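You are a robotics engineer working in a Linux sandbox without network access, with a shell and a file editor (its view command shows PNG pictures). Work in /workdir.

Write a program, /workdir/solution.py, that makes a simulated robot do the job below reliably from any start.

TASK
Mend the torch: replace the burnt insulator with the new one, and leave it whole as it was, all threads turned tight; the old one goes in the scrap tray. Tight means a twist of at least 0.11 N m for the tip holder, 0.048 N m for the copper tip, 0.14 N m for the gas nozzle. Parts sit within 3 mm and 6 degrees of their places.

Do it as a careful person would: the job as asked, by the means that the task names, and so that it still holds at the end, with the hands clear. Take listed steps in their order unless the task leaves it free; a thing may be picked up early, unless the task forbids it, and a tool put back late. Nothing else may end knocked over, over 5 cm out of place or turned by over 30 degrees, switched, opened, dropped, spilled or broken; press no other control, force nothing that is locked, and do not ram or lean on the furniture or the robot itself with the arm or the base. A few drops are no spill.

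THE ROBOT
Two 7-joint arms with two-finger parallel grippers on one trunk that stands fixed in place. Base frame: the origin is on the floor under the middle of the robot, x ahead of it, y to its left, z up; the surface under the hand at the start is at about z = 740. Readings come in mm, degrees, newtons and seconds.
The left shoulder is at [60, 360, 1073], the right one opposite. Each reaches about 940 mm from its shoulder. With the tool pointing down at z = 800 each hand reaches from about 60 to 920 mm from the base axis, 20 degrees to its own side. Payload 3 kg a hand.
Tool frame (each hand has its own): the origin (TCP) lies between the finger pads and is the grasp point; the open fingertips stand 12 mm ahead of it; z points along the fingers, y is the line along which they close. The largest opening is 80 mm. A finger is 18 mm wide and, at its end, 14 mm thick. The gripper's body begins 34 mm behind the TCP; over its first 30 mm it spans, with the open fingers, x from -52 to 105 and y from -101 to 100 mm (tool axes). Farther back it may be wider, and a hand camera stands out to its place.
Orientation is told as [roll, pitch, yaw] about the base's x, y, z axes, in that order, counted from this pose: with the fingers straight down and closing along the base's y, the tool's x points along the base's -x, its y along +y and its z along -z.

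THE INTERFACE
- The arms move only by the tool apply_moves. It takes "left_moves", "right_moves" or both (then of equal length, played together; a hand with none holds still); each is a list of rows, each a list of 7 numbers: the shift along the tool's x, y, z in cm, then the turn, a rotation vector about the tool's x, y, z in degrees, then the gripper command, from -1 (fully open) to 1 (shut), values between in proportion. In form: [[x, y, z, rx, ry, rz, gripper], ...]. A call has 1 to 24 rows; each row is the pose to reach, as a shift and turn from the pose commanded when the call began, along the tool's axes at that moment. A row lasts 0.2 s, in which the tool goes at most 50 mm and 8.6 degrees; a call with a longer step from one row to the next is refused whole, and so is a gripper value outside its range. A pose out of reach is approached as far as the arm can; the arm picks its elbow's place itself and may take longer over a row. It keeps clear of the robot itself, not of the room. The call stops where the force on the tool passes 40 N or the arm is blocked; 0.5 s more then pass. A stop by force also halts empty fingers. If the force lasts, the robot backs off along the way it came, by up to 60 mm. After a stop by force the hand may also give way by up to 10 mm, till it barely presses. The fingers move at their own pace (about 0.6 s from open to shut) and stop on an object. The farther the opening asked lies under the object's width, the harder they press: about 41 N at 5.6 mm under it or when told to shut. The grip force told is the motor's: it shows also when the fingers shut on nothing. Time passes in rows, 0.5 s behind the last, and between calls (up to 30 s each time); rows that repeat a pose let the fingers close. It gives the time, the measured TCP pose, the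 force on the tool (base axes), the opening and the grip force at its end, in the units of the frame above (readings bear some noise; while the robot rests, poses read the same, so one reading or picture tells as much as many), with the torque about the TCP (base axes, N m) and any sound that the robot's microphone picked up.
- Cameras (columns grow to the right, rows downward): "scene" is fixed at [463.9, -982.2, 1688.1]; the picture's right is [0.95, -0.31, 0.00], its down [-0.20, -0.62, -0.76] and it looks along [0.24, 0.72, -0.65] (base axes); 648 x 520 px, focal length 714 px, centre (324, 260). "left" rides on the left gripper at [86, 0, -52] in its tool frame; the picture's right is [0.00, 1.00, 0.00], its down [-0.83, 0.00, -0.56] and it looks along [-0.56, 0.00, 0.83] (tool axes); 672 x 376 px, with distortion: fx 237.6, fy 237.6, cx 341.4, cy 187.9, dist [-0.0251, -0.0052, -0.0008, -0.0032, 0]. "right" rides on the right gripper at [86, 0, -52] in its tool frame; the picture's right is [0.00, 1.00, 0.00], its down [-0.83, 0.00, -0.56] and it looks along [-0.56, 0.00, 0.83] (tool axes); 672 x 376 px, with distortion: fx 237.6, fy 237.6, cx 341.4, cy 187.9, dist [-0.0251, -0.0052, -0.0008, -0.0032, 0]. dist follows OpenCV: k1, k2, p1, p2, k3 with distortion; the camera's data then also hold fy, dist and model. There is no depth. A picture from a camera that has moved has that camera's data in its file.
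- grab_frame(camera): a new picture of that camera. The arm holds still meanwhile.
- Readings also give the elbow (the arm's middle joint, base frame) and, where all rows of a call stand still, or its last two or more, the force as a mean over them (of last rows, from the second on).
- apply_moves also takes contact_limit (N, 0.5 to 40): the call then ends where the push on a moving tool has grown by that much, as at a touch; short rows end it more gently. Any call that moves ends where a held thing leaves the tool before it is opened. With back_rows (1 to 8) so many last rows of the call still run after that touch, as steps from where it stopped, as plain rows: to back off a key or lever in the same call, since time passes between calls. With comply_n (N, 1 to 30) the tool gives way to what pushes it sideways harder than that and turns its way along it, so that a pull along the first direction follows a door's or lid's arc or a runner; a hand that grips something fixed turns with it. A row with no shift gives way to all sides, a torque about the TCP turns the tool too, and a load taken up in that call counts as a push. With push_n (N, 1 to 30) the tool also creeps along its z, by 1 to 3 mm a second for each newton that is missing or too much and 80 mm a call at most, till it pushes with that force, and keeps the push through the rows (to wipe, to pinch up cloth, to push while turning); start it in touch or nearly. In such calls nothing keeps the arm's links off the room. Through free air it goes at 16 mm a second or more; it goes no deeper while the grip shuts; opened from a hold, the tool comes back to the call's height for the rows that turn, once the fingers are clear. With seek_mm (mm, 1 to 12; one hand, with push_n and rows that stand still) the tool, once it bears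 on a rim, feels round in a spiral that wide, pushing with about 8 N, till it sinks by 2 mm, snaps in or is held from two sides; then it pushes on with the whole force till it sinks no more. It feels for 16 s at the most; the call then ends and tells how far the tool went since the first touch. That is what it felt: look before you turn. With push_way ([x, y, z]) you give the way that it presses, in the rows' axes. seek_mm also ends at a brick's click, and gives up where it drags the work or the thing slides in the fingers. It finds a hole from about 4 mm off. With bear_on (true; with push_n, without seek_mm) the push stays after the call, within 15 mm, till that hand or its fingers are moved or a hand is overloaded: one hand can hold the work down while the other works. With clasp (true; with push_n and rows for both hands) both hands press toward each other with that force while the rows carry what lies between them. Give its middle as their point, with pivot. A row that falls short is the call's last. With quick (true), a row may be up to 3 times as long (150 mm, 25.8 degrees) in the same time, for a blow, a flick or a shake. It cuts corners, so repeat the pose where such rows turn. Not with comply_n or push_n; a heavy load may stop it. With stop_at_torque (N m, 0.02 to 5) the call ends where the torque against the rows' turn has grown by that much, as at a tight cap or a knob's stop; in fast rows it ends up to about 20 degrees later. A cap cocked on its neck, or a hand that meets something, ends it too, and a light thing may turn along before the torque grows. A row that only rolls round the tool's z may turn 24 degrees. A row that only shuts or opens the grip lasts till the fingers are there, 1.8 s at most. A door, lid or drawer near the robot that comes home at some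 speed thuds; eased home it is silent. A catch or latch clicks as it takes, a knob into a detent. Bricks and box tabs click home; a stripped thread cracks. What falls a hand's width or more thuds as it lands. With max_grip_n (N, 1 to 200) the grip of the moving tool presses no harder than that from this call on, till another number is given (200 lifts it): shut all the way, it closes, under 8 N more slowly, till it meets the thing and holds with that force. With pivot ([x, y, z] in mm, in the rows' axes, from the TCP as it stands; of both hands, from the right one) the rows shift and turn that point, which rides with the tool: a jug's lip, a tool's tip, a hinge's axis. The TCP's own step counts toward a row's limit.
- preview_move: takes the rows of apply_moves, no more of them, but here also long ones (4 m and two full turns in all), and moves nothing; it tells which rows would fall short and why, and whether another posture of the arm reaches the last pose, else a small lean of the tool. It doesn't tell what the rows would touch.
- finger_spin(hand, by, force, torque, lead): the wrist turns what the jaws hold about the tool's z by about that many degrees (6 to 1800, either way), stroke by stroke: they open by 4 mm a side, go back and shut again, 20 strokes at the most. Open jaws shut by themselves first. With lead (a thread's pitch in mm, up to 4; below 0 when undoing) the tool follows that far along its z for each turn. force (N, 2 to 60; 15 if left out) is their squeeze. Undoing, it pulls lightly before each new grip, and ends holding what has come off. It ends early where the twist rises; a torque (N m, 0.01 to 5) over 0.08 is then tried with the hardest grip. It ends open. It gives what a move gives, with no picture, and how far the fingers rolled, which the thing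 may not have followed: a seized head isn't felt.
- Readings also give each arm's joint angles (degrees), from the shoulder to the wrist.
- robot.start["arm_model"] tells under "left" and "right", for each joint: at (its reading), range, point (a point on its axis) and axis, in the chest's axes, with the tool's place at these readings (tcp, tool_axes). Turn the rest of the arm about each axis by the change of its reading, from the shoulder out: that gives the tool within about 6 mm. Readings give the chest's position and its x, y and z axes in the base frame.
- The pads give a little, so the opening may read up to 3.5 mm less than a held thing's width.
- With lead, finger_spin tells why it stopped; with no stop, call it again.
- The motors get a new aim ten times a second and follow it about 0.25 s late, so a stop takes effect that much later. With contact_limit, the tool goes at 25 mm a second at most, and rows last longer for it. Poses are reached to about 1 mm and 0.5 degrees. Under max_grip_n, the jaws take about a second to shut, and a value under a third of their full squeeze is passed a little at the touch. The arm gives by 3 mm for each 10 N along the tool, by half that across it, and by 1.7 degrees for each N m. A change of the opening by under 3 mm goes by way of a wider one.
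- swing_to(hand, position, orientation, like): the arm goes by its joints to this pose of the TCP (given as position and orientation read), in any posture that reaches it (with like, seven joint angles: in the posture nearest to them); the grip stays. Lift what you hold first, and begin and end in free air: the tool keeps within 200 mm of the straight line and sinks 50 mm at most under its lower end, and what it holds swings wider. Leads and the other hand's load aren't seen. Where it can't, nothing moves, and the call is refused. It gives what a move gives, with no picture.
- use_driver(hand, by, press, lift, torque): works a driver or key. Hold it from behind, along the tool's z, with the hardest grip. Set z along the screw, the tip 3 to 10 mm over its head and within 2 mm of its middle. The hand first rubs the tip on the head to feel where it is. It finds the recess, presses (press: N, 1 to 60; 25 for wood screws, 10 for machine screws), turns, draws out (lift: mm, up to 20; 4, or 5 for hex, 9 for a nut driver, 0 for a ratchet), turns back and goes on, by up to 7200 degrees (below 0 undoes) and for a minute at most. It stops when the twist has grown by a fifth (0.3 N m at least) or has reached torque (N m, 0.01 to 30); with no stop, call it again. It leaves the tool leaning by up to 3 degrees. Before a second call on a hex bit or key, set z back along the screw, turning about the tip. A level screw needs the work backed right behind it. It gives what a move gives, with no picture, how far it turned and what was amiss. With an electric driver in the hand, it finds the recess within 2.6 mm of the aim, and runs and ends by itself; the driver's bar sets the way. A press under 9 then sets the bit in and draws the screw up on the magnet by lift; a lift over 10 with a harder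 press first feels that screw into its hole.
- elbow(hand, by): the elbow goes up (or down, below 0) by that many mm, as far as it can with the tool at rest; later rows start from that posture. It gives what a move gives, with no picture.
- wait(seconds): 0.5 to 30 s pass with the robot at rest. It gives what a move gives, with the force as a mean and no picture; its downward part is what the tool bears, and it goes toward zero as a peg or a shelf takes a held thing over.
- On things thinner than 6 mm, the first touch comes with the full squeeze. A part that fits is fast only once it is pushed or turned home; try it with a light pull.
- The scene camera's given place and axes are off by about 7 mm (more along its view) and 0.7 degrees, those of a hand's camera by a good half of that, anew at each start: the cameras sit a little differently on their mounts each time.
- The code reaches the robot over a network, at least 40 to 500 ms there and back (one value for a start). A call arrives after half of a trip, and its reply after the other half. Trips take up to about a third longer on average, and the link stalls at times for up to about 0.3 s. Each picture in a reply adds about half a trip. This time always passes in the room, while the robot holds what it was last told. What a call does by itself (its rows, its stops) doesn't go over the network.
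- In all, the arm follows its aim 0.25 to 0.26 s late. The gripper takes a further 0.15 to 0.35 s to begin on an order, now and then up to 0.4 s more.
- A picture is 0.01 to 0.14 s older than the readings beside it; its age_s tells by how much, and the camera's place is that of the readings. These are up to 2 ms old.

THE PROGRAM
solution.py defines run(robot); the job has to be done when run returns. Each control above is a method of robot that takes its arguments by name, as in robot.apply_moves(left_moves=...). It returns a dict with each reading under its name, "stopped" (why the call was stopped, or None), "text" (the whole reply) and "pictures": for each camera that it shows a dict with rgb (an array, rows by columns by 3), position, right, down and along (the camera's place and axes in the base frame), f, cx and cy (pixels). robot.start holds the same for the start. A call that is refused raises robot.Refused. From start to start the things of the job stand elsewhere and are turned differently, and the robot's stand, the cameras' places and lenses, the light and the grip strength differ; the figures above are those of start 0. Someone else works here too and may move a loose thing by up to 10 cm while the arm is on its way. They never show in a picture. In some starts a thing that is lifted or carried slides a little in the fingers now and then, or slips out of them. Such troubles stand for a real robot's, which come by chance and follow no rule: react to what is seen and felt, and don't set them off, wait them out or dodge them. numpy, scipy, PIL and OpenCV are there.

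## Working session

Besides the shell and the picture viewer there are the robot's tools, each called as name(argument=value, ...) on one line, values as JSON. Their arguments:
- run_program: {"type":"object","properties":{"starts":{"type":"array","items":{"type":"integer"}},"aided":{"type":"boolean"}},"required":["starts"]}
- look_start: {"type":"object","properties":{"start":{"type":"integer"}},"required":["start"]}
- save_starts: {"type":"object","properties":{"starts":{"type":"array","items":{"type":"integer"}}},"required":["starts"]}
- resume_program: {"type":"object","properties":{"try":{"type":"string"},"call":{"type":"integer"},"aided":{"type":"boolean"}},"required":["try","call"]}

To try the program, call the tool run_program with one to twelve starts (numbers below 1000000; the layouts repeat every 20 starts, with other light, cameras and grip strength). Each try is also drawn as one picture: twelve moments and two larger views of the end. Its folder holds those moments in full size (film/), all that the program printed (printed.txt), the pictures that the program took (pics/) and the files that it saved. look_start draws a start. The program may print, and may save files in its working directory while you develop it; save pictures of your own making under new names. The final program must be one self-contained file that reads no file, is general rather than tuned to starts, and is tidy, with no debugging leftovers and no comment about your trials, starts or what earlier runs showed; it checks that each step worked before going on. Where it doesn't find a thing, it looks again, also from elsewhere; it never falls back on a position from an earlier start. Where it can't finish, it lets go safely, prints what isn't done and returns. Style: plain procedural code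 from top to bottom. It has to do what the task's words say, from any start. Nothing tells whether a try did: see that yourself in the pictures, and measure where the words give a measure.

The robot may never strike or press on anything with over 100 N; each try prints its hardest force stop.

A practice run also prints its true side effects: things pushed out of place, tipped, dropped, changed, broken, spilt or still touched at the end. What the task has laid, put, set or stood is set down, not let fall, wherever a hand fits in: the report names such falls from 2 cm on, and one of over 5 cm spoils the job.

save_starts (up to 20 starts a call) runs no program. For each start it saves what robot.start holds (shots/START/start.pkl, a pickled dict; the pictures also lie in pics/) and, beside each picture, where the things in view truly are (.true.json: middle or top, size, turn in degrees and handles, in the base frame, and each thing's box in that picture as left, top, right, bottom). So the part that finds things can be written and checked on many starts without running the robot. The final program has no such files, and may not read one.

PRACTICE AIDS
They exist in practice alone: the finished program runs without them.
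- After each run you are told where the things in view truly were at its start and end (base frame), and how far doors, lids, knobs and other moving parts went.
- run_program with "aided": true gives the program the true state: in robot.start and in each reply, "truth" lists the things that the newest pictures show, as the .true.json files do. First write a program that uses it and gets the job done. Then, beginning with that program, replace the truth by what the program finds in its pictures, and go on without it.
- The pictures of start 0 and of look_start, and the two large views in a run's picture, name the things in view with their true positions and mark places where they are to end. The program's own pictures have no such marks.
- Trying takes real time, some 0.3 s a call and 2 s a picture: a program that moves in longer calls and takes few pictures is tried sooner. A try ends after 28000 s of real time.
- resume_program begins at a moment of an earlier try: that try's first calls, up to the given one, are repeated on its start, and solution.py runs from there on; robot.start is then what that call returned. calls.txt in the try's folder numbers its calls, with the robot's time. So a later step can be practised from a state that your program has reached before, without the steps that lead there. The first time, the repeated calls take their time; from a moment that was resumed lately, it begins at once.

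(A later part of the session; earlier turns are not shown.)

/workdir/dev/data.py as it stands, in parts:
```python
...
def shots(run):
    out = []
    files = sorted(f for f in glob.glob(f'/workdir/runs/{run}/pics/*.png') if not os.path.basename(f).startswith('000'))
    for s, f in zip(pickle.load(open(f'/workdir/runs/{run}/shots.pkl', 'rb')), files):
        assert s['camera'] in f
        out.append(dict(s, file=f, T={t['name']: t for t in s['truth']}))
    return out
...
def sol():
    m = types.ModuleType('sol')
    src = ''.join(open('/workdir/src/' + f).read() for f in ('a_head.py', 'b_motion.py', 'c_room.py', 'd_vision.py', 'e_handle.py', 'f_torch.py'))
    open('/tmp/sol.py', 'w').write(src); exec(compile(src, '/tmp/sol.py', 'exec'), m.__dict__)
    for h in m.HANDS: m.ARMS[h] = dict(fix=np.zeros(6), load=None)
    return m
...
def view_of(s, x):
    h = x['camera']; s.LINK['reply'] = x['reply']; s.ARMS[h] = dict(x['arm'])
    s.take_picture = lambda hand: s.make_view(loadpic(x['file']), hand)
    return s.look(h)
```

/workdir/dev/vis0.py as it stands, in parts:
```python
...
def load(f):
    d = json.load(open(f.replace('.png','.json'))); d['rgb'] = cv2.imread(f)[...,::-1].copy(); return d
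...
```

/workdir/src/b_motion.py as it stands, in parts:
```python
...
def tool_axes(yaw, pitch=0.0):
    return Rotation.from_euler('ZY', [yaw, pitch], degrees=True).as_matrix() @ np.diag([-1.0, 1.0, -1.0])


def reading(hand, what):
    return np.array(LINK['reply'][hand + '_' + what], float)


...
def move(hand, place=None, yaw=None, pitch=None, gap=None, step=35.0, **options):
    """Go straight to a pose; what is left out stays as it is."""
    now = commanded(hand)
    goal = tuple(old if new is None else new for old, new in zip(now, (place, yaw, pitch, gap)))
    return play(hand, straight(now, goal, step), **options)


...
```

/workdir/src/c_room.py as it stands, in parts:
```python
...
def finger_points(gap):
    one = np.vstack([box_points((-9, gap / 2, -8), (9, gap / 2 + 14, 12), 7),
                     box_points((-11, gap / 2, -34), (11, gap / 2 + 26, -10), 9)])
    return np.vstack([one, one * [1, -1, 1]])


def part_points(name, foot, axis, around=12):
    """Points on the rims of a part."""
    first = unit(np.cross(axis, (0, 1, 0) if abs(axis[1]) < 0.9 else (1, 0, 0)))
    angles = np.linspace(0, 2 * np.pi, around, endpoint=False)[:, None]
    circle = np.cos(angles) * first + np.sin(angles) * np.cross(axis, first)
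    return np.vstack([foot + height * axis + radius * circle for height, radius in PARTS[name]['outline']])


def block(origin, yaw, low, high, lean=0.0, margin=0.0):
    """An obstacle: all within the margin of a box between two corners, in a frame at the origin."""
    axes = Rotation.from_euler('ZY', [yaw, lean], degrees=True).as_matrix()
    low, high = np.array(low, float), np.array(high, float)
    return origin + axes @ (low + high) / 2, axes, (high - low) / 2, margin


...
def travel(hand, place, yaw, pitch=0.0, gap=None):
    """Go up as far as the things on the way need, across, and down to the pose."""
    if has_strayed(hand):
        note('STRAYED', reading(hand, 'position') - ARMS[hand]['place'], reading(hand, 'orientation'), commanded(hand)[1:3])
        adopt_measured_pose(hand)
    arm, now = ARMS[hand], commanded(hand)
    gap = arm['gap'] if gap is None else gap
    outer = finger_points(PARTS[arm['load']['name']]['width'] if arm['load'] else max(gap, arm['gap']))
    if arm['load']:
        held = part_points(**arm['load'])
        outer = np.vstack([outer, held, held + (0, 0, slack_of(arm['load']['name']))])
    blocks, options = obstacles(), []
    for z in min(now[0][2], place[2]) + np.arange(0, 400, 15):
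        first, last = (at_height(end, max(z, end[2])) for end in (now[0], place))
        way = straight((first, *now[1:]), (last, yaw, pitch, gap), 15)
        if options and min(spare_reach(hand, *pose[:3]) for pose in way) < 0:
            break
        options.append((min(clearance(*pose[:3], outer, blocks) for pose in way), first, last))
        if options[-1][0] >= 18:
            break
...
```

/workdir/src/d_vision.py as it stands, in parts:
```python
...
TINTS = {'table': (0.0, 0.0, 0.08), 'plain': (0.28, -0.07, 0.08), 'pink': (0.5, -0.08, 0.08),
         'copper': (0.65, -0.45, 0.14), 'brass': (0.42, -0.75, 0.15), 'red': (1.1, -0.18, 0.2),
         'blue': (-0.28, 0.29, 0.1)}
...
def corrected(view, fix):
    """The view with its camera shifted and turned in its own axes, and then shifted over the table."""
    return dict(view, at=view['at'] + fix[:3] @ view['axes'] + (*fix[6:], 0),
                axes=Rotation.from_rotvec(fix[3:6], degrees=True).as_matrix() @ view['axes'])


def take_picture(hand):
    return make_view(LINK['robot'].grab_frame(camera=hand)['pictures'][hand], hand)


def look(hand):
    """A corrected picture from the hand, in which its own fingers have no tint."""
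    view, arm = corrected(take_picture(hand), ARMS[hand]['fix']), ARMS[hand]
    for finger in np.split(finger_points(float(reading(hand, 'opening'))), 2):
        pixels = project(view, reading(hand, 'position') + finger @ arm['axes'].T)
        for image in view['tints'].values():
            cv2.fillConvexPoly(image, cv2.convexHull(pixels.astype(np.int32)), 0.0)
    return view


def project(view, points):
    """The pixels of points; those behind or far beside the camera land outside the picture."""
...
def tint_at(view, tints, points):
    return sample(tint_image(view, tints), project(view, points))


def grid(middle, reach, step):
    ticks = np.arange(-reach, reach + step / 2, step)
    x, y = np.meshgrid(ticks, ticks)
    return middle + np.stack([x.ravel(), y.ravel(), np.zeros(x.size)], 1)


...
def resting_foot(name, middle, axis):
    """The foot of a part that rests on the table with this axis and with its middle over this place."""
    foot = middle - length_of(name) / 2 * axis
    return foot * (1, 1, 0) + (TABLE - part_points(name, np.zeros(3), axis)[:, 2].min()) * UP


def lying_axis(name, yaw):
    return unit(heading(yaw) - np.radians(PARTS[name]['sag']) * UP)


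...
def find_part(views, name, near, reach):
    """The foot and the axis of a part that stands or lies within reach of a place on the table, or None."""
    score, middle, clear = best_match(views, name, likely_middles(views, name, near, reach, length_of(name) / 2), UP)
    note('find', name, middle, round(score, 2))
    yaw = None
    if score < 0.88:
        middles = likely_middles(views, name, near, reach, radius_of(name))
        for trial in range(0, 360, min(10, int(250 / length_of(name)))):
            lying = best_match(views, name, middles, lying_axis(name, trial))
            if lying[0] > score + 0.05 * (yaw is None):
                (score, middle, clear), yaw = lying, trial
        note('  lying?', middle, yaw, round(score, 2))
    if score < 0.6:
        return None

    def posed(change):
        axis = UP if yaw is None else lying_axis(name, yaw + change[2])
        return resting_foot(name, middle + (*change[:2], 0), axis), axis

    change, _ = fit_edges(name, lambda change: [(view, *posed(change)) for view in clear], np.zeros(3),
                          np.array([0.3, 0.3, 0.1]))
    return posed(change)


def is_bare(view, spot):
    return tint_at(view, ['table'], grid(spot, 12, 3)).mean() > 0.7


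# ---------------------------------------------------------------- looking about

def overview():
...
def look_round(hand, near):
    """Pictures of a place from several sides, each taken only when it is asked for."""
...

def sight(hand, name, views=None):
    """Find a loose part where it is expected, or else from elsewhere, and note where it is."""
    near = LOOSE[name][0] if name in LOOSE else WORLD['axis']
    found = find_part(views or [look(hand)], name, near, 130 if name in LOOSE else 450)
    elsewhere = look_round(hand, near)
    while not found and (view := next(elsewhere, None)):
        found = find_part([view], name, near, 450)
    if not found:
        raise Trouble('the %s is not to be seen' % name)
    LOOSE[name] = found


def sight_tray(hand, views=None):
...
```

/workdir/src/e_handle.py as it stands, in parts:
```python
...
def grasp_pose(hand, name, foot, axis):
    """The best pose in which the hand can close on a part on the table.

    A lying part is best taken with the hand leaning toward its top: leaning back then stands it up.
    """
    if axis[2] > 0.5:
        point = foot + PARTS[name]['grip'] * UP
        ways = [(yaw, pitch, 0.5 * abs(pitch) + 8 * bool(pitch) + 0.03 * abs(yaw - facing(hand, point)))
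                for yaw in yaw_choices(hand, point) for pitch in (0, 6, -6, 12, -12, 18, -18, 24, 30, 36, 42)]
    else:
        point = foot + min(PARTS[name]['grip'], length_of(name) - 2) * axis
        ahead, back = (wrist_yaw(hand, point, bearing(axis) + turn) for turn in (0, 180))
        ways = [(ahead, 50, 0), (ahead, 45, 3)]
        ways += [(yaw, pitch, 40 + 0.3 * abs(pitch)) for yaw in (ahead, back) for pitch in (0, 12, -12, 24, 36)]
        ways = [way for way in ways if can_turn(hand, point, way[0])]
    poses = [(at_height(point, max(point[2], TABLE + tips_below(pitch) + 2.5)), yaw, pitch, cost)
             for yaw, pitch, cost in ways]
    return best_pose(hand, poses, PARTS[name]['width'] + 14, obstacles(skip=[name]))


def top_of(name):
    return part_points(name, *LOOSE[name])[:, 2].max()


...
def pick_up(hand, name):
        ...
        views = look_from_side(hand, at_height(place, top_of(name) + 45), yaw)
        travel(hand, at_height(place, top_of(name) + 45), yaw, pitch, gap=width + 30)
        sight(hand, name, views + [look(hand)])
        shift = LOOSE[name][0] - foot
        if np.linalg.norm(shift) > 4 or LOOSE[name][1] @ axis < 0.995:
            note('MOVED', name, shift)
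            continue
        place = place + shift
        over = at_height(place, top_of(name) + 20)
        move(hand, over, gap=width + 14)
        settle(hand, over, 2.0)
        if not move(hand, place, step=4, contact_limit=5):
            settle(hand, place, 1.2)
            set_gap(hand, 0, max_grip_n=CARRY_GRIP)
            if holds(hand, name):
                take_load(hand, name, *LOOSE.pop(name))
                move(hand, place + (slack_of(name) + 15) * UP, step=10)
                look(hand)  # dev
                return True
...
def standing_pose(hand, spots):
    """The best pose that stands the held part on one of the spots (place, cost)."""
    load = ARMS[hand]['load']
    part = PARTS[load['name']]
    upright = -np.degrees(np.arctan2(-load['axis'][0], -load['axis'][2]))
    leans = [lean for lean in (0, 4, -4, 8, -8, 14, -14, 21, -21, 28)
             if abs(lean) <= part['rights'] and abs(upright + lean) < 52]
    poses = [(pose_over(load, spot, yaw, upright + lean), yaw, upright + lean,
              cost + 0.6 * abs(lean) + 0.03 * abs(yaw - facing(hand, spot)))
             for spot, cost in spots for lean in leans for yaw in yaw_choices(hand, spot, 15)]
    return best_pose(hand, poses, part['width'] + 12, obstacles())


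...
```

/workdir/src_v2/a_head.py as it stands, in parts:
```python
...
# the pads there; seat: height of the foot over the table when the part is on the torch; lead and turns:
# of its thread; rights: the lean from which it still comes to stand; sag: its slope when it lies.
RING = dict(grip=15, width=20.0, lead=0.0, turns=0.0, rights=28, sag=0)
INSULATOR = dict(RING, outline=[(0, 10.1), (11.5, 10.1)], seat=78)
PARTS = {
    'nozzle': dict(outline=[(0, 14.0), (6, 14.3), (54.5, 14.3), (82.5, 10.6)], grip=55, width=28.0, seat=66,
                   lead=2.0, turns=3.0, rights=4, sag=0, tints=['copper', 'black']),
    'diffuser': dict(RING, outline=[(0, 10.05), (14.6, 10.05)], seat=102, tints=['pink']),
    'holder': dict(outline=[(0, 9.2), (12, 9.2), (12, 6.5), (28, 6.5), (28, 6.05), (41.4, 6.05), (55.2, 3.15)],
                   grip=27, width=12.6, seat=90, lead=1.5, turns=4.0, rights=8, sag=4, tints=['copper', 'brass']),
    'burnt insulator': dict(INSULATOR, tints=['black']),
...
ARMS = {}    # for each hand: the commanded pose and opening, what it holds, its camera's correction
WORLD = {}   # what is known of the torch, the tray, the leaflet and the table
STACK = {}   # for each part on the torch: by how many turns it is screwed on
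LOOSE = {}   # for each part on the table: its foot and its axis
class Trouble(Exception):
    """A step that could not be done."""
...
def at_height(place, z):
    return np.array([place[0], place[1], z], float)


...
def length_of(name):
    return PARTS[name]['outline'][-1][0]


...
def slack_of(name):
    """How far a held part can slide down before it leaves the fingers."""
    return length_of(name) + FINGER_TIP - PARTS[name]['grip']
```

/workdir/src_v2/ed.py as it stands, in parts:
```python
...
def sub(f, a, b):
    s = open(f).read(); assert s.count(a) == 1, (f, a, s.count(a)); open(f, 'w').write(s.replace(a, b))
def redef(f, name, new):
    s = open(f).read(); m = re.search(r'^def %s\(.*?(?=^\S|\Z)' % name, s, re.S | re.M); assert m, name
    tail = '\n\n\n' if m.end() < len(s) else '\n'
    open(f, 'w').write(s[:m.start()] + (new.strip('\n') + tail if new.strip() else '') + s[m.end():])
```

```bash
cd /workdir && awk '/TEST DROP holder/{f=1} f{print; n++} n>12{exit}' runs/028_start46/log.txt | cut -c1-220; echo ...; awk '/new insulator high/{f=1} f{print; n++} n>42{exit}' runs/028_start46/log.txt | cut -c1-230; cat dev/show.sh; cat dev/t_view.py
```

```text
   # TEST DROP holder 41.174314139241744 [ 418.5 -121.3  930.1]
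104 244 r travel<hover<park [419.4, -119.7, 963.1] [-0.3, 41.1, 38.4] F[0.6, 0.1, -0.8] T0.06 op12.4/38  
105 245 r travel<hover<park [419.5, -119.6, 962.8] [-0.3, 41.0, 38.5] F[0.5, 0.0, 0.8] T-0.01 op18.4/0  ['heard: thud']
106 247 r travel<hover<park [419.5, -119.6, 962.8] [-0.3, 41.0, 38.5] F[1.2, -0.2, 0.8] T0.03 op0.0/28  
   # Trouble: the holder slipped from the fingers
107 249 r set_gap<regroup [419.5, -119.6, 962.8] [-0.3, 41.0, 38.5] F[-0.9, 0.3, -1.1] T0.00 op14.0/0  
108 PIC right sight<find_dropped<regroup | nins [567, -151, 746] y29 t0; gdif [419, 120, 747] y-62 t0; thol [429, -77, 748] y106 t94; ctip [453, -69, 746] y106 t94; gnoz [521, -1, 781] y-164 t0; stra [708, 74, 755] y-166
   # find holder [415.7 -87.1 767.6] 0.33
   #   lying? [415.7 -87.1 767.6] None 0.33
109 251 r travel<look_round<sight [345.9, -168.2, 970.7] [-0.1, -0.2, 33.8] F[0.6, 0.9, -0.5] T-0.03 op79.8/0  
110 PIC right look_round<sight<find_dropped | nins [567, -151, 746] y29 t0; gdif [419, 120, 747] y-62 t0; thol [429, -77, 748] y106 t94; ctip [453, -69, 746] y106 t94; gnoz [521, -1, 781] y-164 t0; bins [710, 0, 824] y-9
   # find holder [837.7  66.9 767.6] 0.48
   #   lying? [443.7 -71.1 749.2] 20 0.89
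...
   # new insulator high by -0.1
153 PIC right slide_on<put_on | nins [710, 0, 824] y76 t0; ctip [453, -69, 746] y106 t94; gnoz [521, -1, 781] y-164 t0; bins [709, 70, 750] y-170 t0; stra [708, 74, 755] y-166 t0
154 322 r set_gap<let_go<put_on [710.2, 0.5, 832.8] [-0.2, 0.0, 29.1] F[0.1, -0.3, -0.2] T0.00 op31.6/0  
155 323 r let_go<put_on [710.3, -0.3, 869.4] [-0.2, 0.0, 29.1] F[-0.2, -0.7, 0.5] T-0.01 op31.6/0  
156 PIC right put_on | nins [710, 0, 824] y76 t0; ctip [453, -69, 746] y106 t94; gnoz [521, -1, 781] y-164 t0; bins [709, 70, 750] y-170 t0; stra [708, 74, 755] y-166 t0
157 326 r travel<look_from_side<pick_up [441.0, -70.6, 848.7] [-0.2, 0.3, 109.6] F[-0.2, 0.0, -0.6] T0.01 op59.7/0  
158 327 r travel<look_from_side<pick_up [441.1, -70.0, 835.1] [0.0, 0.2, 109.4] F[-0.6, 0.2, 0.7] T0.04 op59.7/0  
159 PIC right look_from_side<pick_up<fetch | nins [710, 0, 824] y76 t0; gdif [419, 120, 747] y-62 t0; thol [429, -77, 748] y106 t94; ctip [453, -69, 746] y106 t94; gnoz [521, -1, 781] y-164 t0; bins [709, 70, 750] y-170 t0; stra [
160 331 r travel<pick_up<fetch [440.6, -71.5, 805.1] [0.1, -0.2, 18.8] F[0.1, -0.9, 0.0] T-0.02 op42.7/0  
161 PIC right pick_up<fetch<take | nins [710, 0, 824] y76 t0; gdif [419, 120, 747] y-62 t0; thol [429, -77, 748] y106 t94; ctip [453, -69, 746] y106 t94; gnoz [521, -1, 781] y-164 t0; stra [708, 74, 755] y-166 t0
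   # find holder [422.5 -79.  767.6] 0.45
   #   lying? [442.5 -73.  749.2] 20 0.93
162 334 r pick_up<fetch<take [441.6, -72.1, 779.6] [0.0, 0.1, 19.1] F[-0.8, -0.7, 0.5] T-0.03 op27.1/0  
163 336 r pick_up<fetch<take [440.1, -71.3, 753.9] [0.0, 0.1, 19.1] F[0.8, 0.2, 1.7] T-0.02 op27.1/0  
164 337 r settle<pick_up<fetch [441.0, -71.4, 754.6] [0.0, 0.1, 19.1] F[-0.5, -0.6, 0.4] T0.01 op27.1/0  
165 339 r set_gap<pick_up<fetch [440.9, -71.3, 754.6] [0.0, 0.1, 19.1] F[-0.3, -0.1, 0.1] T0.02 op12.1/28  
166 341 r pick_up<fetch<take [440.2, -70.7, 810.8] [0.0, 0.1, 19.1] F[-0.9, 0.5, 0.9] T-0.03 op12.1/28  
167 PIC right pick_up<fetch<take | nins [710, 0, 824] y76 t0; gdif [419, 120, 747] y-62 t0; thol [428, -75, 805] y107 t95; ctip [452, -67, 803] y107 t95; gnoz [521, -1, 781] y-164 t0; bins [709, 70, 750] y-170 t0; stra [708, 74, 7
168 344 r travel<hover<park [535.9, -185.8, 828.9] [0.1, -0.1, -76.7] F[-0.3, 0.3, -0.6] T0.00 op12.1/28  
169 PIC right park<fetch<take | nins [710, 0, 824] y76 t0; thol [533, -173, 823] y11 t94; ctip [539, -198, 821] y11 t94; gnoz [521, -1, 781] y-164 t0; stra [708, 74, 755] y-166 t0
170 349 r set_down<park<fetch [535.7, -185.0, 763.4] [0.1, -0.1, -77.1] F[0.8, 0.1, -0.4] T0.02 op12.1/28  
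171 351 r lower_until_touch<set_down<park [535.6, -185.2, 754.6] [0.1, -0.1, -77.1] F[0.3, -0.1, 0.0] T0.02 op12.1/28 row 9 : F changed by as much as was asked; the commanded pos 
   # touch -0.0
172 352 r set_gap<let_go<set_down [535.6, -185.2, 754.6] [0.1, -0.1, -77.1] F[-0.6, -0.1, 0.0] T0.00 op24.1/0  
173 354 r let_go<set_down<park [534.6, -185.2, 798.9] [0.1, -0.1, -77.1] F[-0.3, 0.2, 0.9] T-0.02 op24.1/0  
174 PIC right sight<park<fetch | nins [710, 0, 824] y76 t0; thol [532, -172, 748] y10 t94; ctip [538, -197, 746] y10 t94; gnoz [521, -1, 781] y-164 t0; stra [708, 74, 755] y-166 t0
   # find holder [ 530.  -170.   767.6] 0.43
   #   lying? [ 536.  -188.   749.2] 284 0.85
175 358 r travel<look_from_side<pick_up [534.1, -185.4, 803.8] [-0.2, -0.1, 13.1] F[-0.4, -0.6, -0.1] T0.00 op60.3/0  
176 PIC right look_from_side<pick_up<fetch | nins [710, 0, 824] y76 t0; thol [532, -172, 748] y10 t94; ctip [538, -197, 746] y10 t94; gnoz [521, -1, 781] y-164 t0; stra [708, 74, 755] y-166 t0
177 361 r travel<pick_up<fetch [534.5, -185.9, 803.8] [0.2, 44.9, -77.0] F[-0.6, 0.1, 0.6] T0.02 op42.5/0  
178 PIC right pick_up<fetch<take | nins [710, 0, 824] y76 t0; thol [532, -172, 748] y10 t94; ctip [538, -197, 746] y10 t94; gnoz [521, -1, 781] y-164 t0; bins [709, 70, 750] y-170 t0; stra [708, 74, 755] y-166 t0
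   # find holder [ 527.3 -166.8  767.6] 0.41
   #   lying? [ 535.3 -186.8  749.2] 284 0.97
179 364 r pick_up<fetch<take [535.5, -184.9, 780.2] [0.1, 44.9, -77.3] F[1.1, 0.2, -1.4] T-0.04 op26.3/0  
180 365 r pick_up<fetch<take [533.8, -185.9, 757.3] [0.1, 44.9, -77.3] F[-0.1, -1.4, 0.3] T0.05 op26.3/0  
181 366 r settle<pick_up<fetch [534.2, -185.5, 757.3] [0.1, 44.9, -77.3] F[0.3, 0.2, -0.3] T-0.01 op26.3/0  
182 368 r set_gap<pick_up<fetch [534.2, -185.6, 757.4] [0.0, 44.9, -77.3] F[-0.3, -0.1, -1.1] T0.03 op12.2/29  
183 370 r pick_up<fetch<take [535.2, -187.0, 812.0] [0.0, 44.8, -76.9] F[-0.6, 0.6, -1.4] T-0.01 op12.2/29  
184 PIC right pick_up<fetch<take | nins [710, 0, 824] y76 t0; thol [532, -174, 803] y11 t94; ctip [538, -199, 801] y11 t94; gnoz [521, -1, 781] y-164 t0; bins [709, 70, 750] y-170 t0; stra [708, 74, 755] y-166 t0
185 371 r travel<hover<park [536.6, -185.4, 832.8] [0.0, 44.8, -76.9] F[-1.6, 0.0, -1.0] T0.02 op12.2/29  
186 PIC right park<fetch<take | nins [710, 0, 824] y76 t0; gdif [419, 120, 747] y-62 t0; thol [534, -173, 824] y11 t94; ctip [540, -198, 822] y11 t94; gnoz [521, -1, 781] y-164 t0; bins [709, 70, 750] y-170 t0; stra [708, 74, 755]
   # SPOT REFUSED [ 530. -160.  740.] (np.float64(-3.149053533305505), array([ 535.2, -186.2,  757.4]), np.float64(-76.94869908352698), np.float64(45.0))
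show () 
{ 
    awk -v a=$2 -v b=$3 '{n=$1+0; if(n>0)c=n; if(c>=a&&c<=b)print}' runs/$1/log.txt | cut -c1-${4:-210}
}
import sys
from data import *
run=sys.argv[1]; ns=[int(a) for a in sys.argv[2:]]
s=sol(); ims=[]
for x in shots(run):
    if x['n'] in ns:
        v=view_of(s,x); im=np.clip(v['rgb']*1.2,0,255).astype(np.uint8); cv2.putText(im,str(x['n']),(5,20),0,.7,(255,255,0),2); ims.append(im)
sheet(ims,2)
```

```bash
cd /workdir && for r in 47 49 52 53; do echo == $r; awk '/TEST DROP/{f=1} f' runs/028_start$r/log.txt | grep "#" | cut -c1-90 | head -34 | tr '\n' '|' | sed 's/   # //g' | fold -w 220; echo; done; grep -h "# find\|lying?" runs/028_start{46,48,50,51}/log.txt | grep -B1 "lying" | cut -c1-70 | tr '\n' '|' | sed 's/   # //g' | fold -w 220
```

```text
== 47
TEST DROP nozzle 30.896124848859195 [ 531.5   10.6 1004.3]|Trouble: the nozzle slipped from the fingers|find nozzle None 0.0|  lying? None None 0.0|find nozzle [922.8 194.2 781.2] 0.07|  lying? [ 730.8 -159.8  754.3] 276
 0.33|find nozzle [786.8  80.2 781.2] 0.32|  lying? [786.8  78.2 754.3] 201 0.43|find nozzle [760.8  14.2 781.2] 0.31|  lying? [762.8  16.2 754.3] 330 0.42|find nozzle [782.8  20.2 781.2] 0.37|  lying? [780.8  24.2 754.3
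] 339 0.47|find nozzle [772.8  -7.8 781.2] 0.28|  lying? [770.8  -1.8 754.3] 321 0.42|find nozzle [790.8  60.2 781.2] 0.34|  lying? [786.8  58.2 754.3] 189 0.5|Trouble: the nozzle is not to be seen|find nozzle None 0.0| 
 lying? None None 0.0|find nozzle [922.8 174.2 781.2] 0.07|  lying? [ 732.8 -161.8  754.3] 276 0.35|find nozzle [786.8  80.2 781.2] 0.34|  lying? [786.8  78.2 754.3] 201 0.46|find nozzle [738.8  32.2 781.2] 0.33|  lying?
 [762.8  16.2 754.3] 330 0.45|find nozzle [784.8  20.2 781.2] 0.37|  lying? [780.8  24.2 754.3] 342 0.45|find nozzle [770.8  -5.8 781.2] 0.29|  lying? [772.8  -1.8 754.3] 324 0.43|find nozzle [792.8  60.2 781.2] 0.34|  l
ying? [782.8  56.2 754.3] 189 0.41|Trouble: the nozzle is not to be seen|find nozzle None 0.0|  lying? None None 0.0|
== 49
TEST DROP nozzle 50.398627553559564 [ 580.2 -121.5 1001.6]|Trouble: the nozzle slipped from the fingers|find nozzle None 0.0|  lying? None None 0.0|find nozzle [840.3  46.5 781.2] 0.32|  lying? [832.3  40.5 754.3] 210 0.
57|find nozzle [796.3  58.5 781.2] 0.3|  lying? [802.3  64.5 754.3] 234 0.49|find nozzle [818.3   4.5 781.2] 0.3|  lying? [838.3   8.5 754.3] 186 0.41|find nozzle [836.3  40.5 781.2] 0.4|  lying? [858.3  52.5 754.3] 27 0
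.5|find nozzle [828.3  10.5 781.2] 0.22|  lying? [858.3  -1.5 754.3] 339 0.4|find nozzle [816.3  62.5 781.2] 0.37|  lying? [698.3 126.5 754.3] 297 0.56|Trouble: the nozzle is not to be seen|find nozzle None 0.0|  lying? 
None None 0.0|find nozzle [842.3  48.5 781.2] 0.33|  lying? [858.3  56.5 754.3] 210 0.57|find nozzle [824.3  96.5 781.2] 0.27|  lying? [802.3  64.5 754.3] 237 0.5|find nozzle [864.3  10.5 781.2] 0.3|  lying? [838.3   8.5
 754.3] 186 0.41|find nozzle [838.3  42.5 781.2] 0.38|  lying? [836.3  40.5 754.3] 210 0.58|find nozzle [828.3  10.5 781.2] 0.15|  lying? [852.3  -3.5 754.3] 156 0.31|STRAYED [-1.6 -4.1 -0.9] [ -0.1   0.1 -15.4] (np.floa
t64(-15.195314101038704), 0.0)|find nozzle [812.3  64.5 781.2] 0.34|  lying? [696.3 126.5 754.3] 300 0.55|Trouble: the nozzle is not to be seen|find nozzle None 0.0|
== 52
TEST DROP diffuser 43.835432640042114 [430.8 -38.9 936.7]|Trouble: the diffuser slipped from the fingers|find diffuser [314.8   1.8 747.3] 0.8|  lying? [314.8   1.8 747.3] None 0.8|holder off at 0.0|TEST DROP holder 29.1
98954517173522 [440.4 -59.4 932.6]|Trouble: the holder slipped from the fingers|find holder [430.3 -75.7 767.6] 0.63|  lying? [442.3 -89.7 749.2] 308 0.94|TEST DROP burnt insulator 38.41404643131155 [455.4 165.3 892.8]|T
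rouble: the burnt insulator slipped from the fingers|find burnt insulator [563.2 116.5 745.8] 0.15|  lying? [511.2 156.5 750.1] 10 0.32|find burnt insulator [ 645.2 -165.5  745.8] 0.61|  lying? [ 639.2 -157.5  750.1] 110
 0.69|Trouble: the burnt insulator is out of reach|Trouble: the burnt insulator is out of reach|Trouble: the burnt insulator is out of reach|Trouble: the burnt insulator is out of reach|Not done: put the burnt insulator 
in the scrap tray; put the new insulator on; screw |
== 53
TEST DROP nozzle 30.911043650621487 [ 599.4   49.8 1004.7]|Trouble: the nozzle slipped from the fingers|find nozzle [630.9  79.3 781.2] 0.57|  lying? [620.9  71.3 754.3] 39 0.68|TEST DROP diffuser 28.02990399629974 [449.
3  18.8 937.7]|Trouble: the diffuser slipped from the fingers|find diffuser [ 509.3 -103.9  747.3] 0.08|  lying? [523.3 -95.9 750. ] 30 0.13|find diffuser [839.3 -99.9 747.3] 0.18|  lying? [587.3 -95.9 750. ] 90 0.23|fin
d diffuser [521.3 -99.9 747.3] 0.12|  lying? [521.3 -99.9 747.3] None 0.12|find diffuser [ 623.3 -219.9  747.3] 0.22|  lying? [ 623.3 -219.9  747.3] None 0.22|find diffuser [587.3 -91.9 747.3] 0.22|  lying? [589.3 -95.9 
750. ] 50 0.27|find diffuser [ 593.3 -103.9  747.3] 0.26|  lying? [ 593.3 -103.9  747.3] None 0.26|find diffuser [787.3 -73.9 747.3] 0.17|  lying? [ 505.3 -173.9  750. ] 20 0.26|Trouble: the diffuser is not to be seen|fi
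nd diffuser [571.3 -75.9 747.3] 0.11|  lying? [563.3 -79.9 750. ] 100 0.24|find diffuser [841.3 -99.9 747.3] 0.17|  lying? [853.3 -97.9 750. ] 110 0.22|find diffuser [ 517.3 -101.9  747.3] 0.08|  lying? [617.3  40.1 750.
 ] 130 0.17|find diffuser [ 625.3 -217.9  747.3] 0.21|  lying? [ 625.3 -217.9  747.3] None 0.21|find diffuser [589.3 -91.9 747.3] 0.21|  lying? [521.3 -99.9 750. ] 110 0.29|find diffuser [ 627.3 -207.9  747.3] 0.2|  lyin
g? [ 509.3 -135.9  750. ] 40 0.29|find diffuser [789.3 -73.9 747.3] 0.25|
find holder [415.7 -87.1 767.6] 0.33|  lying? [415.7 -87.1 767.6] None 0.33|find holder [837.7  66.9 767.6] 0.48|  lying? [443.7 -71.1 749.2] 20 0.89|--|find holder [422.5 -79.  767.6] 0.45|  lying? [442.5 -73.  749.2] 2
0 0.93|find holder [ 530.  -170.   767.6] 0.43|  lying? [ 536.  -188.   749.2] 284 0.85|find holder [ 527.3 -166.8  767.6] 0.41|  lying? [ 535.3 -186.8  749.2] 284 0.97|--|find nozzle None 0.0|  lying? None None 0.0|find
 nozzle [787.6   1.8 781.2] 0.43|  lying? [803.6  11.8 754.3] 210 0.83|--|find holder [ 592.1 -290.3  767.6] 0.72|  lying? [ 592.1 -290.3  767.6] None 0.72|find burnt insulator [723.7 -30.2 745.8] 0.24|  lying? [723.7 -3
2.2 750.1] 120 0.37|find burnt insulator [435.7 279.8 745.8] 0.82|  lying? [435.7 279.8 745.8] None 0.82|--|find holder [ 577.  -287.8  767.6] 0.32|  lying? [ 597.  -291.8  749.2] 352 0.97|find holder [ 575.8 -291.6  767
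.6] 0.52|  lying? [ 595.8 -291.6  749.2] 352 0.97|find holder [ 661.6 -483.7  767.6] 0.71|  lying? [ 661.6 -483.7  767.6] None 0.71|find new insulator [ 558.9 -134.7  745.8] 0.86|  lying? [ 558.9 -134.7  745.8] None 0.86
|find nozzle [621.9 118.1 781.2] 0.11|  lying? [621.9 118.1 781.2] None 0.11|find nozzle [657.9 152.1 781.2] 0.45|  lying? [671.9 164.1 754.3] 222 0.89|--|find holder [ 440.6 -104.4  767.6] 0.63|  lying? [ 436.6 -108.4  
749.2] 48 0.84|--|find new insulator [ 453.7 -194.8  745.8] 0.7|  lying? [ 455.7 -194.8  750.1] 120 0.86|find new insulator [ 450.1 -193.8  745.8] 0.62|  lying? [ 454.1 -195.8  750.1] 120 0.96|find new insulator [ 490.  
-258.   745.8] 0.88|  lying? [ 490.  -256.   750.1] 90 0.97|find new insulator [ 488.9 -256.8  745.8] 0.62|  lying? [ 490.9 -254.8  750.1] 90 0.96|--|find holder [ 437.6 -106.5  767.6] 0.39|  lying? [ 437.6 -108.5  749.2
] 48 0.96|--|find holder [ 580.2 -226.3  767.6] 0.5|  lying? [ 572.2 -232.3  749.2] 24 0.83|--|find new insulator [ 770.6 -260.3  745.8] 0.12|  lying? [540.6 -70.3 750.1] 30 0.31|find new insulator [780.6 -50.3 745.8] 0.
5|  lying? [ 940.6 -406.3  750.1] 60 0.57|find new insulator [ 388.6 -166.3  745.8] 0.85|  lying? [ 392.6 -168.3  750.1] 40 0.94|find new insulator [ 390.6 -168.4  745.8] 0.57|  lying? [ 390.6 -168.4  750.1] 40 0.94|--|f
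ind holder [ 553.5 -246.5  767.6] 0.45|  lying? [ 571.5 -234.5  749.2] 24 0.97|find holder [ 549.1 -251.   767.6] 0.25|  lying? [ 549.1 -251.   767.6] None 0.25|find holder [585.1 -57.  767.6] 0.43|  lying? [ 575.1 -251.
   749.2] 212 0.97|
```

```bash
cd /workdir && awk '/TEST DROP burnt/{f=1} f{print; n++} n>52{exit}' runs/028_start48/log.txt | cut -c1-200; cat runs/028_start48/printed.txt | head -20 | cut -c1-150
```

```text
   # TEST DROP burnt insulator 34.756976013228694 [683.8  12.  892.8]
114 257 r travel<hover<put_in_tray [684.2, 11.5, 922.3] [0.1, 34.9, -39.0] F[0.2, -0.4, 0.1] T0.01 op19.2/27  
115 258 r travel<hover<put_in_tray [684.1, 11.6, 922.1] [0.1, 34.9, -39.0] F[0.2, -0.1, 0.2] T0.00 op26.0/0  ['heard: thud']
116 261 r travel<hover<put_in_tray [684.1, 11.6, 922.2] [0.1, 34.9, -39.0] F[0.1, 0.0, 0.4] T0.01 op0.1/21  
   # Trouble: the burnt insulator slipped from the fingers
117 262 r set_gap<regroup [684.1, 11.6, 922.2] [0.1, 34.9, -39.0] F[-0.5, 0.3, 0.6] T0.01 op14.0/0  
118 PIC right sight<find_dropped<regroup | nins [669, -237, 746] y54 t0; gdif [549, -149, 747] y-81 t0; thol [583, -290, 748] y-101 t94; ctip [608, -294, 746] y-101 t94; gnoz [798, 9, 755] y-61 t90; s
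   # find burnt insulator [723.7 -30.2 745.8] 0.24
   #   lying? [723.7 -32.2 750.1] 120 0.37
119 265 r travel<look_round<sight [606.3, -33.5, 970.1] [-0.1, -0.1, 30.9] F[-0.1, 0.5, 0.4] T-0.03 op79.6/0  
120 PIC right look_round<sight<find_dropped | nins [669, -237, 746] y54 t0; gdif [549, -149, 747] y-81 t0; thol [583, -290, 748] y-101 t94; ctip [608, -294, 746] y-101 t94; gnoz [798, 9, 755] y-61 t90
   # find burnt insulator [435.7 279.8 745.8] 0.82
   #   lying? [435.7 279.8 745.8] None 0.82
121 270 r travel<rest<fetch [398.1, -479.7, 1101.2] [0.2, 0.0, -0.1] F[-0.2, -1.2, 0.4] T0.01 op59.7/0  
122 272 l travel<look_from_side<pick_up [434.9, 276.9, 795.1] [0.2, 0.2, 77.6] F[-1.4, -1.4, 0.8] T-0.03 op60.1/0  
123 PIC left look_from_side<pick_up<fetch | nins [669, -237, 746] y54 t0; gdif [549, -149, 747] y-81 t0; thol [583, -290, 748] y-101 t94; ctip [608, -294, 746] y-101 t94; gnoz [798, 9, 755] y-61 t90; 
124 274 l travel<pick_up<fetch [435.6, 276.4, 795.8] [0.0, -0.1, -12.5] F[-0.6, 0.1, -0.1] T-0.04 op49.8/0  
125 PIC left pick_up<fetch<take | nins [669, -237, 746] y54 t0; gdif [549, -149, 747] y-81 t0; thol [583, -290, 748] y-101 t94; ctip [608, -294, 746] y-101 t94; gnoz [798, 9, 755] y-61 t90; bins [434,
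   # find burnt insulator [434.5 278.  745.8] 0.99
126 276 l pick_up<fetch<take [433.3, 277.7, 770.3] [0.0, -0.1, -12.3] F[0.2, -1.1, -0.2] T0.00 op34.0/0  
127 277 l pick_up<fetch<take [433.5, 276.3, 754.8] [0.0, -0.1, -12.3] F[-0.2, -0.2, 0.3] T0.03 op34.0/0  
128 278 l settle<pick_up<fetch [433.5, 276.8, 754.7] [0.0, -0.1, -12.3] F[0.6, 0.2, 0.6] T0.02 op34.0/0  
129 279 l settle<pick_up<fetch [433.7, 276.9, 754.8] [0.0, -0.1, -12.3] F[0.4, 0.0, 0.1] T-0.02 op34.0/0  
130 280 l settle<pick_up<fetch [434.7, 279.0, 754.9] [0.0, -0.1, -12.3] F[0.9, -0.2, 0.2] T0.01 op34.0/0  
131 282 l set_gap<pick_up<fetch [434.5, 278.5, 755.0] [0.0, -0.1, -12.3] F[-0.6, -0.3, 0.4] T-0.01 op19.2/27  
132 283 l pick_up<fetch<take [433.7, 276.5, 779.5] [0.0, -0.1, -12.3] F[0.0, 0.5, -0.6] T-0.02 op19.2/27  
133 PIC left pick_up<fetch<take | nins [669, -237, 746] y54 t0; gdif [549, -149, 747] y-81 t0; thol [583, -290, 748] y-101 t94; ctip [608, -294, 746] y-101 t94; gnoz [798, 9, 755] y-61 t90; bins [434,
   # SLID burnt insulator [-0.1  0.5  0.5] 180 pic 133
134 287 l travel<hover<park [480.0, -18.9, 797.6] [-0.2, -0.3, -47.3] F[-0.3, -0.4, -0.1] T0.00 op19.2/27  
135 PIC left park<hand_over<fetch | nins [669, -237, 746] y54 t0; gdif [549, -149, 747] y-81 t0; thol [583, -290, 748] y-101 t94; ctip [608, -294, 746] y-101 t94; gnoz [798, 9, 755] y-61 t90; bins [48
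   # SLID burnt insulator [ 0.  -0.1 -0.4] 180 pic 135
136 290 l set_down<park<hand_over [478.6, -20.3, 764.0] [-0.1, -0.3, -47.2] F[-0.5, 0.3, -0.7] T0.03 op19.2/27  
137 292 l lower_until_touch<set_down<park [479.4, -20.3, 754.8] [-0.1, -0.3, -47.2] F[0.0, -1.0, 0.8] T0.01 op19.2/27 row 10 : F changed by as much as was asked; the commanded po 
   # touch -0.2
138 294 l set_gap<let_go<set_down [479.4, -20.3, 754.8] [-0.1, -0.3, -47.2] F[0.2, -0.3, 0.4] T0.01 op32.2/0  
139 295 l let_go<set_down<park [478.0, -19.4, 792.3] [-0.1, -0.4, -47.3] F[0.0, 0.1, 0.2] T0.02 op32.2/0  
140 PIC left sight<park<hand_over | nins [669, -237, 746] y54 t0; gdif [549, -149, 747] y-81 t0; thol [583, -290, 748] y-101 t94; ctip [608, -294, 746] y-101 t94; gnoz [798, 9, 755] y-61 t90; bins [47
   # find burnt insulator [480.  -20.  745.8] 0.99
141 300 l travel<rest<hand_over [401.3, 480.0, 1099.3] [0.0, 0.0, 0.0] F[-0.5, -0.8, 0.7] T-0.01 op60.1/0  
142 305 r travel<look_from_side<pick_up [478.5, -19.9, 797.9] [0.4, -0.1, 128.9] F[-0.1, -0.5, -0.7] T0.02 op59.7/0  
143 PIC right look_from_side<pick_up<fetch | nins [669, -237, 746] y54 t0; gdif [549, -149, 747] y-81 t0; thol [583, -290, 748] y-101 t94; ctip [608, -294, 746] y-101 t94; gnoz [798, 9, 755] y-61 t90;
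144 307 r travel<pick_up<fetch [477.0, -19.4, 797.7] [0.2, 0.2, 39.2] F[-1.2, 0.6, -0.4] T0.01 op50.0/0  
145 PIC right pick_up<fetch<take | nins [669, -237, 746] y54 t0; gdif [549, -149, 747] y-81 t0; thol [583, -290, 748] y-101 t94; ctip [608, -294, 746] y-101 t94; gnoz [798, 9, 755] y-61 t90; bins [479
   # find burnt insulator [479.6 -19.5 745.8] 1.0
146 309 r pick_up<fetch<take [476.5, -20.4, 773.1] [0.3, 0.4, 39.2] F[0.1, 0.2, 0.8] T-0.02 op33.4/0  
147 310 r settle<pick_up<fetch [477.0, -20.9, 772.9] [0.3, 0.4, 39.2] F[0.0, -0.8, 0.3] T-0.03 op33.4/0  
148 311 r settle<pick_up<fetch [477.2, -20.4, 771.9] [0.3, 0.4, 39.2] F[-0.3, -1.0, 0.0] T-0.04 op33.4/0  
149 312 r settle<pick_up<fetch [478.5, -20.1, 770.7] [0.3, 0.4, 39.2] F[0.3, -0.2, 0.6] T0.02 op33.4/0  
150 313 r pick_up<fetch<take [477.7, -19.4, 753.8] [0.3, 0.4, 39.2] F[0.2, 0.3, 0.5] T-0.03 op33.4/0  
151 314 r settle<pick_up<fetch [478.2, -19.6, 754.1] [0.3, 0.4, 39.2] F[-0.6, 0.3, -0.7] T0.02 op33.4/0  
152 315 r settle<pick_up<fetch [479.9, -19.3, 755.2] [0.3, 0.4, 39.2] F[-0.5, 0.3, 0.5] T0.00 op33.4/0  
153 317 r set_gap<pick_up<fetch [478.8, -18.8, 755.3] [0.2, 0.4, 39.2] F[-0.5, -0.3, 0.6] T-0.01 op19.6/26  
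154 318 r pick_up<fetch<take [478.9, -19.7, 777.9] [0.3, 0.4, 39.2] F[-0.6, -0.4, 0.1] T0.04 op19.6/26  
PLAN {'nozzle': 51.628908362707946, 'holder': 47.53967992752436, 'burnt insulator': 34.756976013228694}
SLID nozzle [ 0.7 -0.   2.2] 0 pic 49
TEST DROP nozzle 51.628908362707946 [ 549.7 -151.2 1004.6]
Trouble: the nozzle slipped from the fingers
TEST DROP holder 47.53967992752436 [ 538.7 -291.8  932.5]
Trouble: the holder slipped from the fingers
TEST DROP burnt insulator 34.756976013228694 [683.8  12.  892.8]
Trouble: the burnt insulator slipped from the fingers
SLID burnt insulator [-0.1  0.5  0.5] 180 pic 133
SLID burnt insulator [ 0.  -0.1 -0.4] 180 pic 135
SLID burnt insulator [ 0.6  1.6 -0.4] 180 pic 155
SLID burnt insulator [-0.4  1.9  0.2] 180 pic 157
MOVED holder [-23.1   4.2  10. ]
SPOT REFUSED [ 590. -290.  740.] (np.float64(-2.2497209857347116), array([ 588.5, -316.7,  758.3]), np.float64(-92.47617956136138), np.float64(45.0))
SPOT REFUSED [ 600. -340.  740.] (np.float64(-2.2497209857347116), array([ 596. , -366.4,  758.3]), np.float64(-97.87890360333854), np.float64(45.0))
SPOT REFUSED [ 540. -290.  740.] (np.float64(-2.2497209857347116), array([ 538.8, -316.7,  758.3]), np.float64(-91.70285503016312), np.float64(45.0))
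SPOT REFUSED [470. -30. 740.] (np.float64(-2.2497209857347116), array([482.5, -53.6, 758.3]), np.float64(-61.170175095029606), np.float64(45.0))
SLID holder [0.2 0.6 2.1] 1 pic 210
SPOT REFUSED [470.  20. 740.] (np.float64(-2.2497209857347116), array([484.2,  -2.7, 758.3]), np.float64(-57.17474411461005), np.float64(45.0))
Trouble: there is no room to put the holder down
```

```bash
cd /workdir/src && cat > /tmp/e2.py <<'EOF'
from ed import *
sub('a_head.py', """# of its thread; rights: the lean from which it still comes to stand; sag: its slope when it lies.
RING = dict(grip=15, width=20.0, lead=0.0, turns=0.0, rights=28, sag=0)""",
"""# of its thread; rights: the lean from which it still comes to stand; sag and lying_grip: its slope when it
# lies, and how far from the foot it is then taken.
RING = dict(grip=15, width=20.0, lead=0.0, turns=0.0, rights=28, sag=0, lying_grip=10)""")
sub('a_head.py', "rights=4, sag=0, tints", "rights=4, sag=0, lying_grip=55, tints")
sub('a_head.py', "grip=27, width=12.6, seat=90, lead=1.5, turns=4.0, rights=8, sag=4, tints=['copper', 'brass']),",
    "grip=27, width=12.6, seat=90, lead=1.5, turns=4.0, rights=11, sag=4, lying_grip=41,\n                   tints=['copper', 'brass']),")
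sub('e_handle.py', "point = foot + min(PARTS[name]['grip'], length_of(name) - 2) * axis", "point = foot + PARTS[name]['lying_grip'] * axis")
sub('e_handle.py', "(0, 4, -4, 8, -8, 14, -14, 21, -21, 28)", "(0, 4, -4, 8, -8, 11, 14, -14, 21, -21, 28)")
sub('e_handle.py', "        move(hand, over, gap=width + 14)\n", "        travel(hand, over, yaw, pitch, gap=width + 14)\n")
sub('e_handle.py', "over = at_height(place, top_of(name) + 20)", "over = at_height(place, top_of(name) + 32)")

redef('d_vision.py', 'look', '''
def look(hand):
    """A corrected picture from the hand, in which its own fingers and their load have no tint."""
    view, arm = corrected(take_picture(hand), ARMS[hand]['fix']), ARMS[hand]
    masks = np.split(finger_points(float(reading(hand, 'opening'))), 2)
    for points in masks + ([load_points(arm['load'])] if arm['load'] else []):
        pixels = project(view, reading(hand, 'position') + points @ arm['axes'].T)
        for image in view['tints'].values():
            cv2.fillConvexPoly(image, cv2.convexHull(pixels.astype(np.int32)), 0.0)
    return view
''')
sub('c_room.py', '''def block(origin''', '''def load_points(load):
    """Points on a held part, where it was gripped and where it may have slid to."""
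    held = part_points(**load)
    return np.vstack([held, held + (0, 0, slack_of(load['name']))])


def block(origin''')
sub('c_room.py', """        held = part_points(**arm['load'])
        outer = np.vstack([outer, held, held + (0, 0, slack_of(arm['load']['name']))])
""", """        outer = np.vstack([outer, load_points(arm['load'])])
""")
redef('d_vision.py', 'is_bare', '''
def is_bare(view, spot):
    """Whether what is seen round the spot, past the fingers and their load, is table."""
    points = grid(spot, 18, 3)
    return tint_at(view, ['table'], points).sum() >= 0.8 * tint_at(view, TINTS, points).sum()
''')
sub('d_vision.py', '''"""The foot and the axis of a part that stands or lies within reach of a place on the table, or None."""''',
    '''"""A part that stands or lies within reach of a place on the table: (how sure that is, its foot and its axis)."""''')
sub('d_vision.py', """    if score < 0.6:
        return None

    def posed""", """    if score < 0.6:
        return score, None

    def posed""")
sub('d_vision.py', "    return posed(change)\n", "    return score, posed(change)\n")
redef('d_vision.py', 'sight', '''
def sight(hand, name, views=None):
    """Find a loose part where it is expected, in doubt also from elsewhere, and note where it is."""
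    near = LOOSE[name][0] if name in LOOSE else WORLD['axis']
    score, found = find_part(views or [look(hand)], name, near, 130 if name in LOOSE else 450)
    elsewhere = look_round(hand, near)
    while score < 0.76 and (view := next(elsewhere, None)):
        score, found = max((score, found), find_part([view], name, near, 450), key=lambda finding: finding[0])
    if not found:
        raise Trouble('the %s is not to be seen' % name)
    LOOSE[name] = found
''')
EOF
PYTHONPATH=. python /tmp/e2.py && cd ../dev && cat > t_stand.py <<'EOF'
from data import *
s=sol(); s.note=lambda *a: None
x=[x for x in shots('028_start46') if x['n']==178][0]
s.WORLD.update(x['world'][0]); s.LOOSE.update(x['world'][1]); s.STACK.update(x['stack']); s.ARMS['right']=dict(x['arm'])
for name in ('holder','nozzle','diffuser','new insulator'):
    L=dict(s.LOOSE); s.LOOSE.pop(name,None); s.LOOSE.pop('holder',None)
    axis=s.lying_axis(name,284); foot=s.resting_foot(name,np.array([535.,-187,740]),axis)
    g=s.grasp_pose('right',name,foot,axis); print(name,g)
    R=s.tool_axes(*g[2:]); s.ARMS['right'].update(pitch=g[3],load=dict(name=name,foot=R.T@(foot-g[1]),axis=R.T@axis))
    print('   stand',s.standing_pose('right',[(np.array([530.,-170,740]),0)]))
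    s.LOOSE.update(L)
# is_bare on parked views
import glob
for r in sorted(glob.glob('/workdir/runs/02[678]_*')):
    out=[]
    for x in shots(os.path.basename(r)):
        if x['where'].startswith('park') and x['arm']['load']:
            v=view_of(s,x); a=x['arm']; spot=s.at_height(a['place']+a['axes']@a['load']['foot'],740); p=s.grid(spot,18,3)
            tot=s.tint_at(v,s.TINTS,p).sum(); out.append('%.2f/%.1f'%(s.tint_at(v,['table'],p).sum()/(tot+1e-9),tot/len(p)))
    print(r[-7:],*out[:16])
EOF
python t_stand.py
```

```text
holder (np.float64(9.399494936611632), array([ 538.23, -199.97,  757.35]), np.float64(-76.0), 45)
   stand (np.float64(3.383588112262373), array([ 527.96, -171.04,  783.25]), np.float64(27.01128319791936), np.float64(-37.993520432890776))
nozzle (np.float64(9.399494936611632), array([ 538.33, -200.34,  757.35]), np.float64(-76.0), 45)
   stand (np.float64(14.807502959373846), array([ 530.71, -169.64,  796.06]), np.float64(27.01128319791936), np.float64(-41.0))
diffuser (np.float64(9.399494936611632), array([ 535.65, -189.62,  757.35]), np.float64(-76.00000000000003), 45)
   stand (np.float64(7.577613116211229), array([ 528.44, -170.79,  756.97]), np.float64(27.01128319791936), np.float64(-17.0))
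new insulator (np.float64(9.399494936611632), array([ 536.03, -191.12,  757.35]), np.float64(-76.00000000000001), 45)
   stand (np.float64(7.577613116211115), array([ 528.48, -170.77,  756.97]), np.float64(27.01128319791936), np.float64(-17.000000000000007))
start27 0.99/0.7 1.00/1.0 1.00/0.9 1.00/1.0
start28 1.00/0.7 1.00/1.0 1.00/1.0
start29 1.00/0.7 1.00/1.0 1.00/0.9 1.00/0.9
start30 1.00/0.7 1.00/1.0 1.00/0.9
start31 1.00/0.7 1.00/1.0 1.00/0.9
start32 1.00/0.7 1.00/1.0 1.00/0.9 1.00/1.0 1.00/0.8 1.00/0.8
start33 1.00/0.7 1.00/1.0 1.00/0.9
start34 0.99/0.8 0.99/1.0 1.00/0.9
start35 1.00/0.7 1.00/1.0 1.00/0.9
start36 1.00/0.7 1.00/1.0 1.00/0.9
start37 1.00/0.8 1.00/1.0 1.00/1.0
start38 0.99/0.7 1.00/1.0 0.99/0.9 0.99/0.7
start40 1.00/0.7 1.00/1.0 1.00/1.0 1.00/1.0 1.00/1.0
start41 1.00/0.7 1.00/1.0 1.00/0.9
start42 1.00/0.7 1.00/1.0 1.00/0.9
start43 1.00/0.7 1.00/1.0 0.99/0.5
start44 1.00/1.0 1.00/0.9
start45 1.00/1.0 1.00/0.9 1.00/0.9 0.99/0.7 1.00/0.9
start46 1.00/0.8 1.00/1.0 0.99/1.0 0.77/0.1 0.90/0.1 0.84/0.1 0.82/0.1 0.97/0.2 0.81/0.1 0.74/0.1 0.81/0.2 0.99/0.2 0.84/0.2 0.90/0.2 0.85/0.1 0.98/0.2
start47
start48 1.00/1.0 0.99/1.0 0.95/0.1 0.85/0.1 0.96/0.1 0.88/0.1 0.86/0.1 0.77/0.1 0.87/0.1 0.74/0.2 0.89/0.1 0.88/0.1 0.88/0.1 0.80/0.1 0.85/0.1 0.87/0.1
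start49
start50 1.00/1.0 1.00/1.0 1.00/1.0 0.84/0.1 0.78/0.1 0.89/0.1 0.92/0.1 0.77/0.1 0.86/0.1 0.83/0.1 0.70/0.1 0.91/0.1 0.87/0.1 0.92/0.1 0.86/0.1 0.86/0.1
start51 1.00/0.7 1.00/1.0 1.00/1.0 0.97/0.1 0.99/0.1 0.95/0.1 0.98/0.1 0.95/0.1 0.93/0.2 0.93/0.2 0.79/0.1 0.88/0.1 0.76/0.1 0.95/0.1 0.80/0.1 0.83/0.1
start52 0.99/0.7
start53
```

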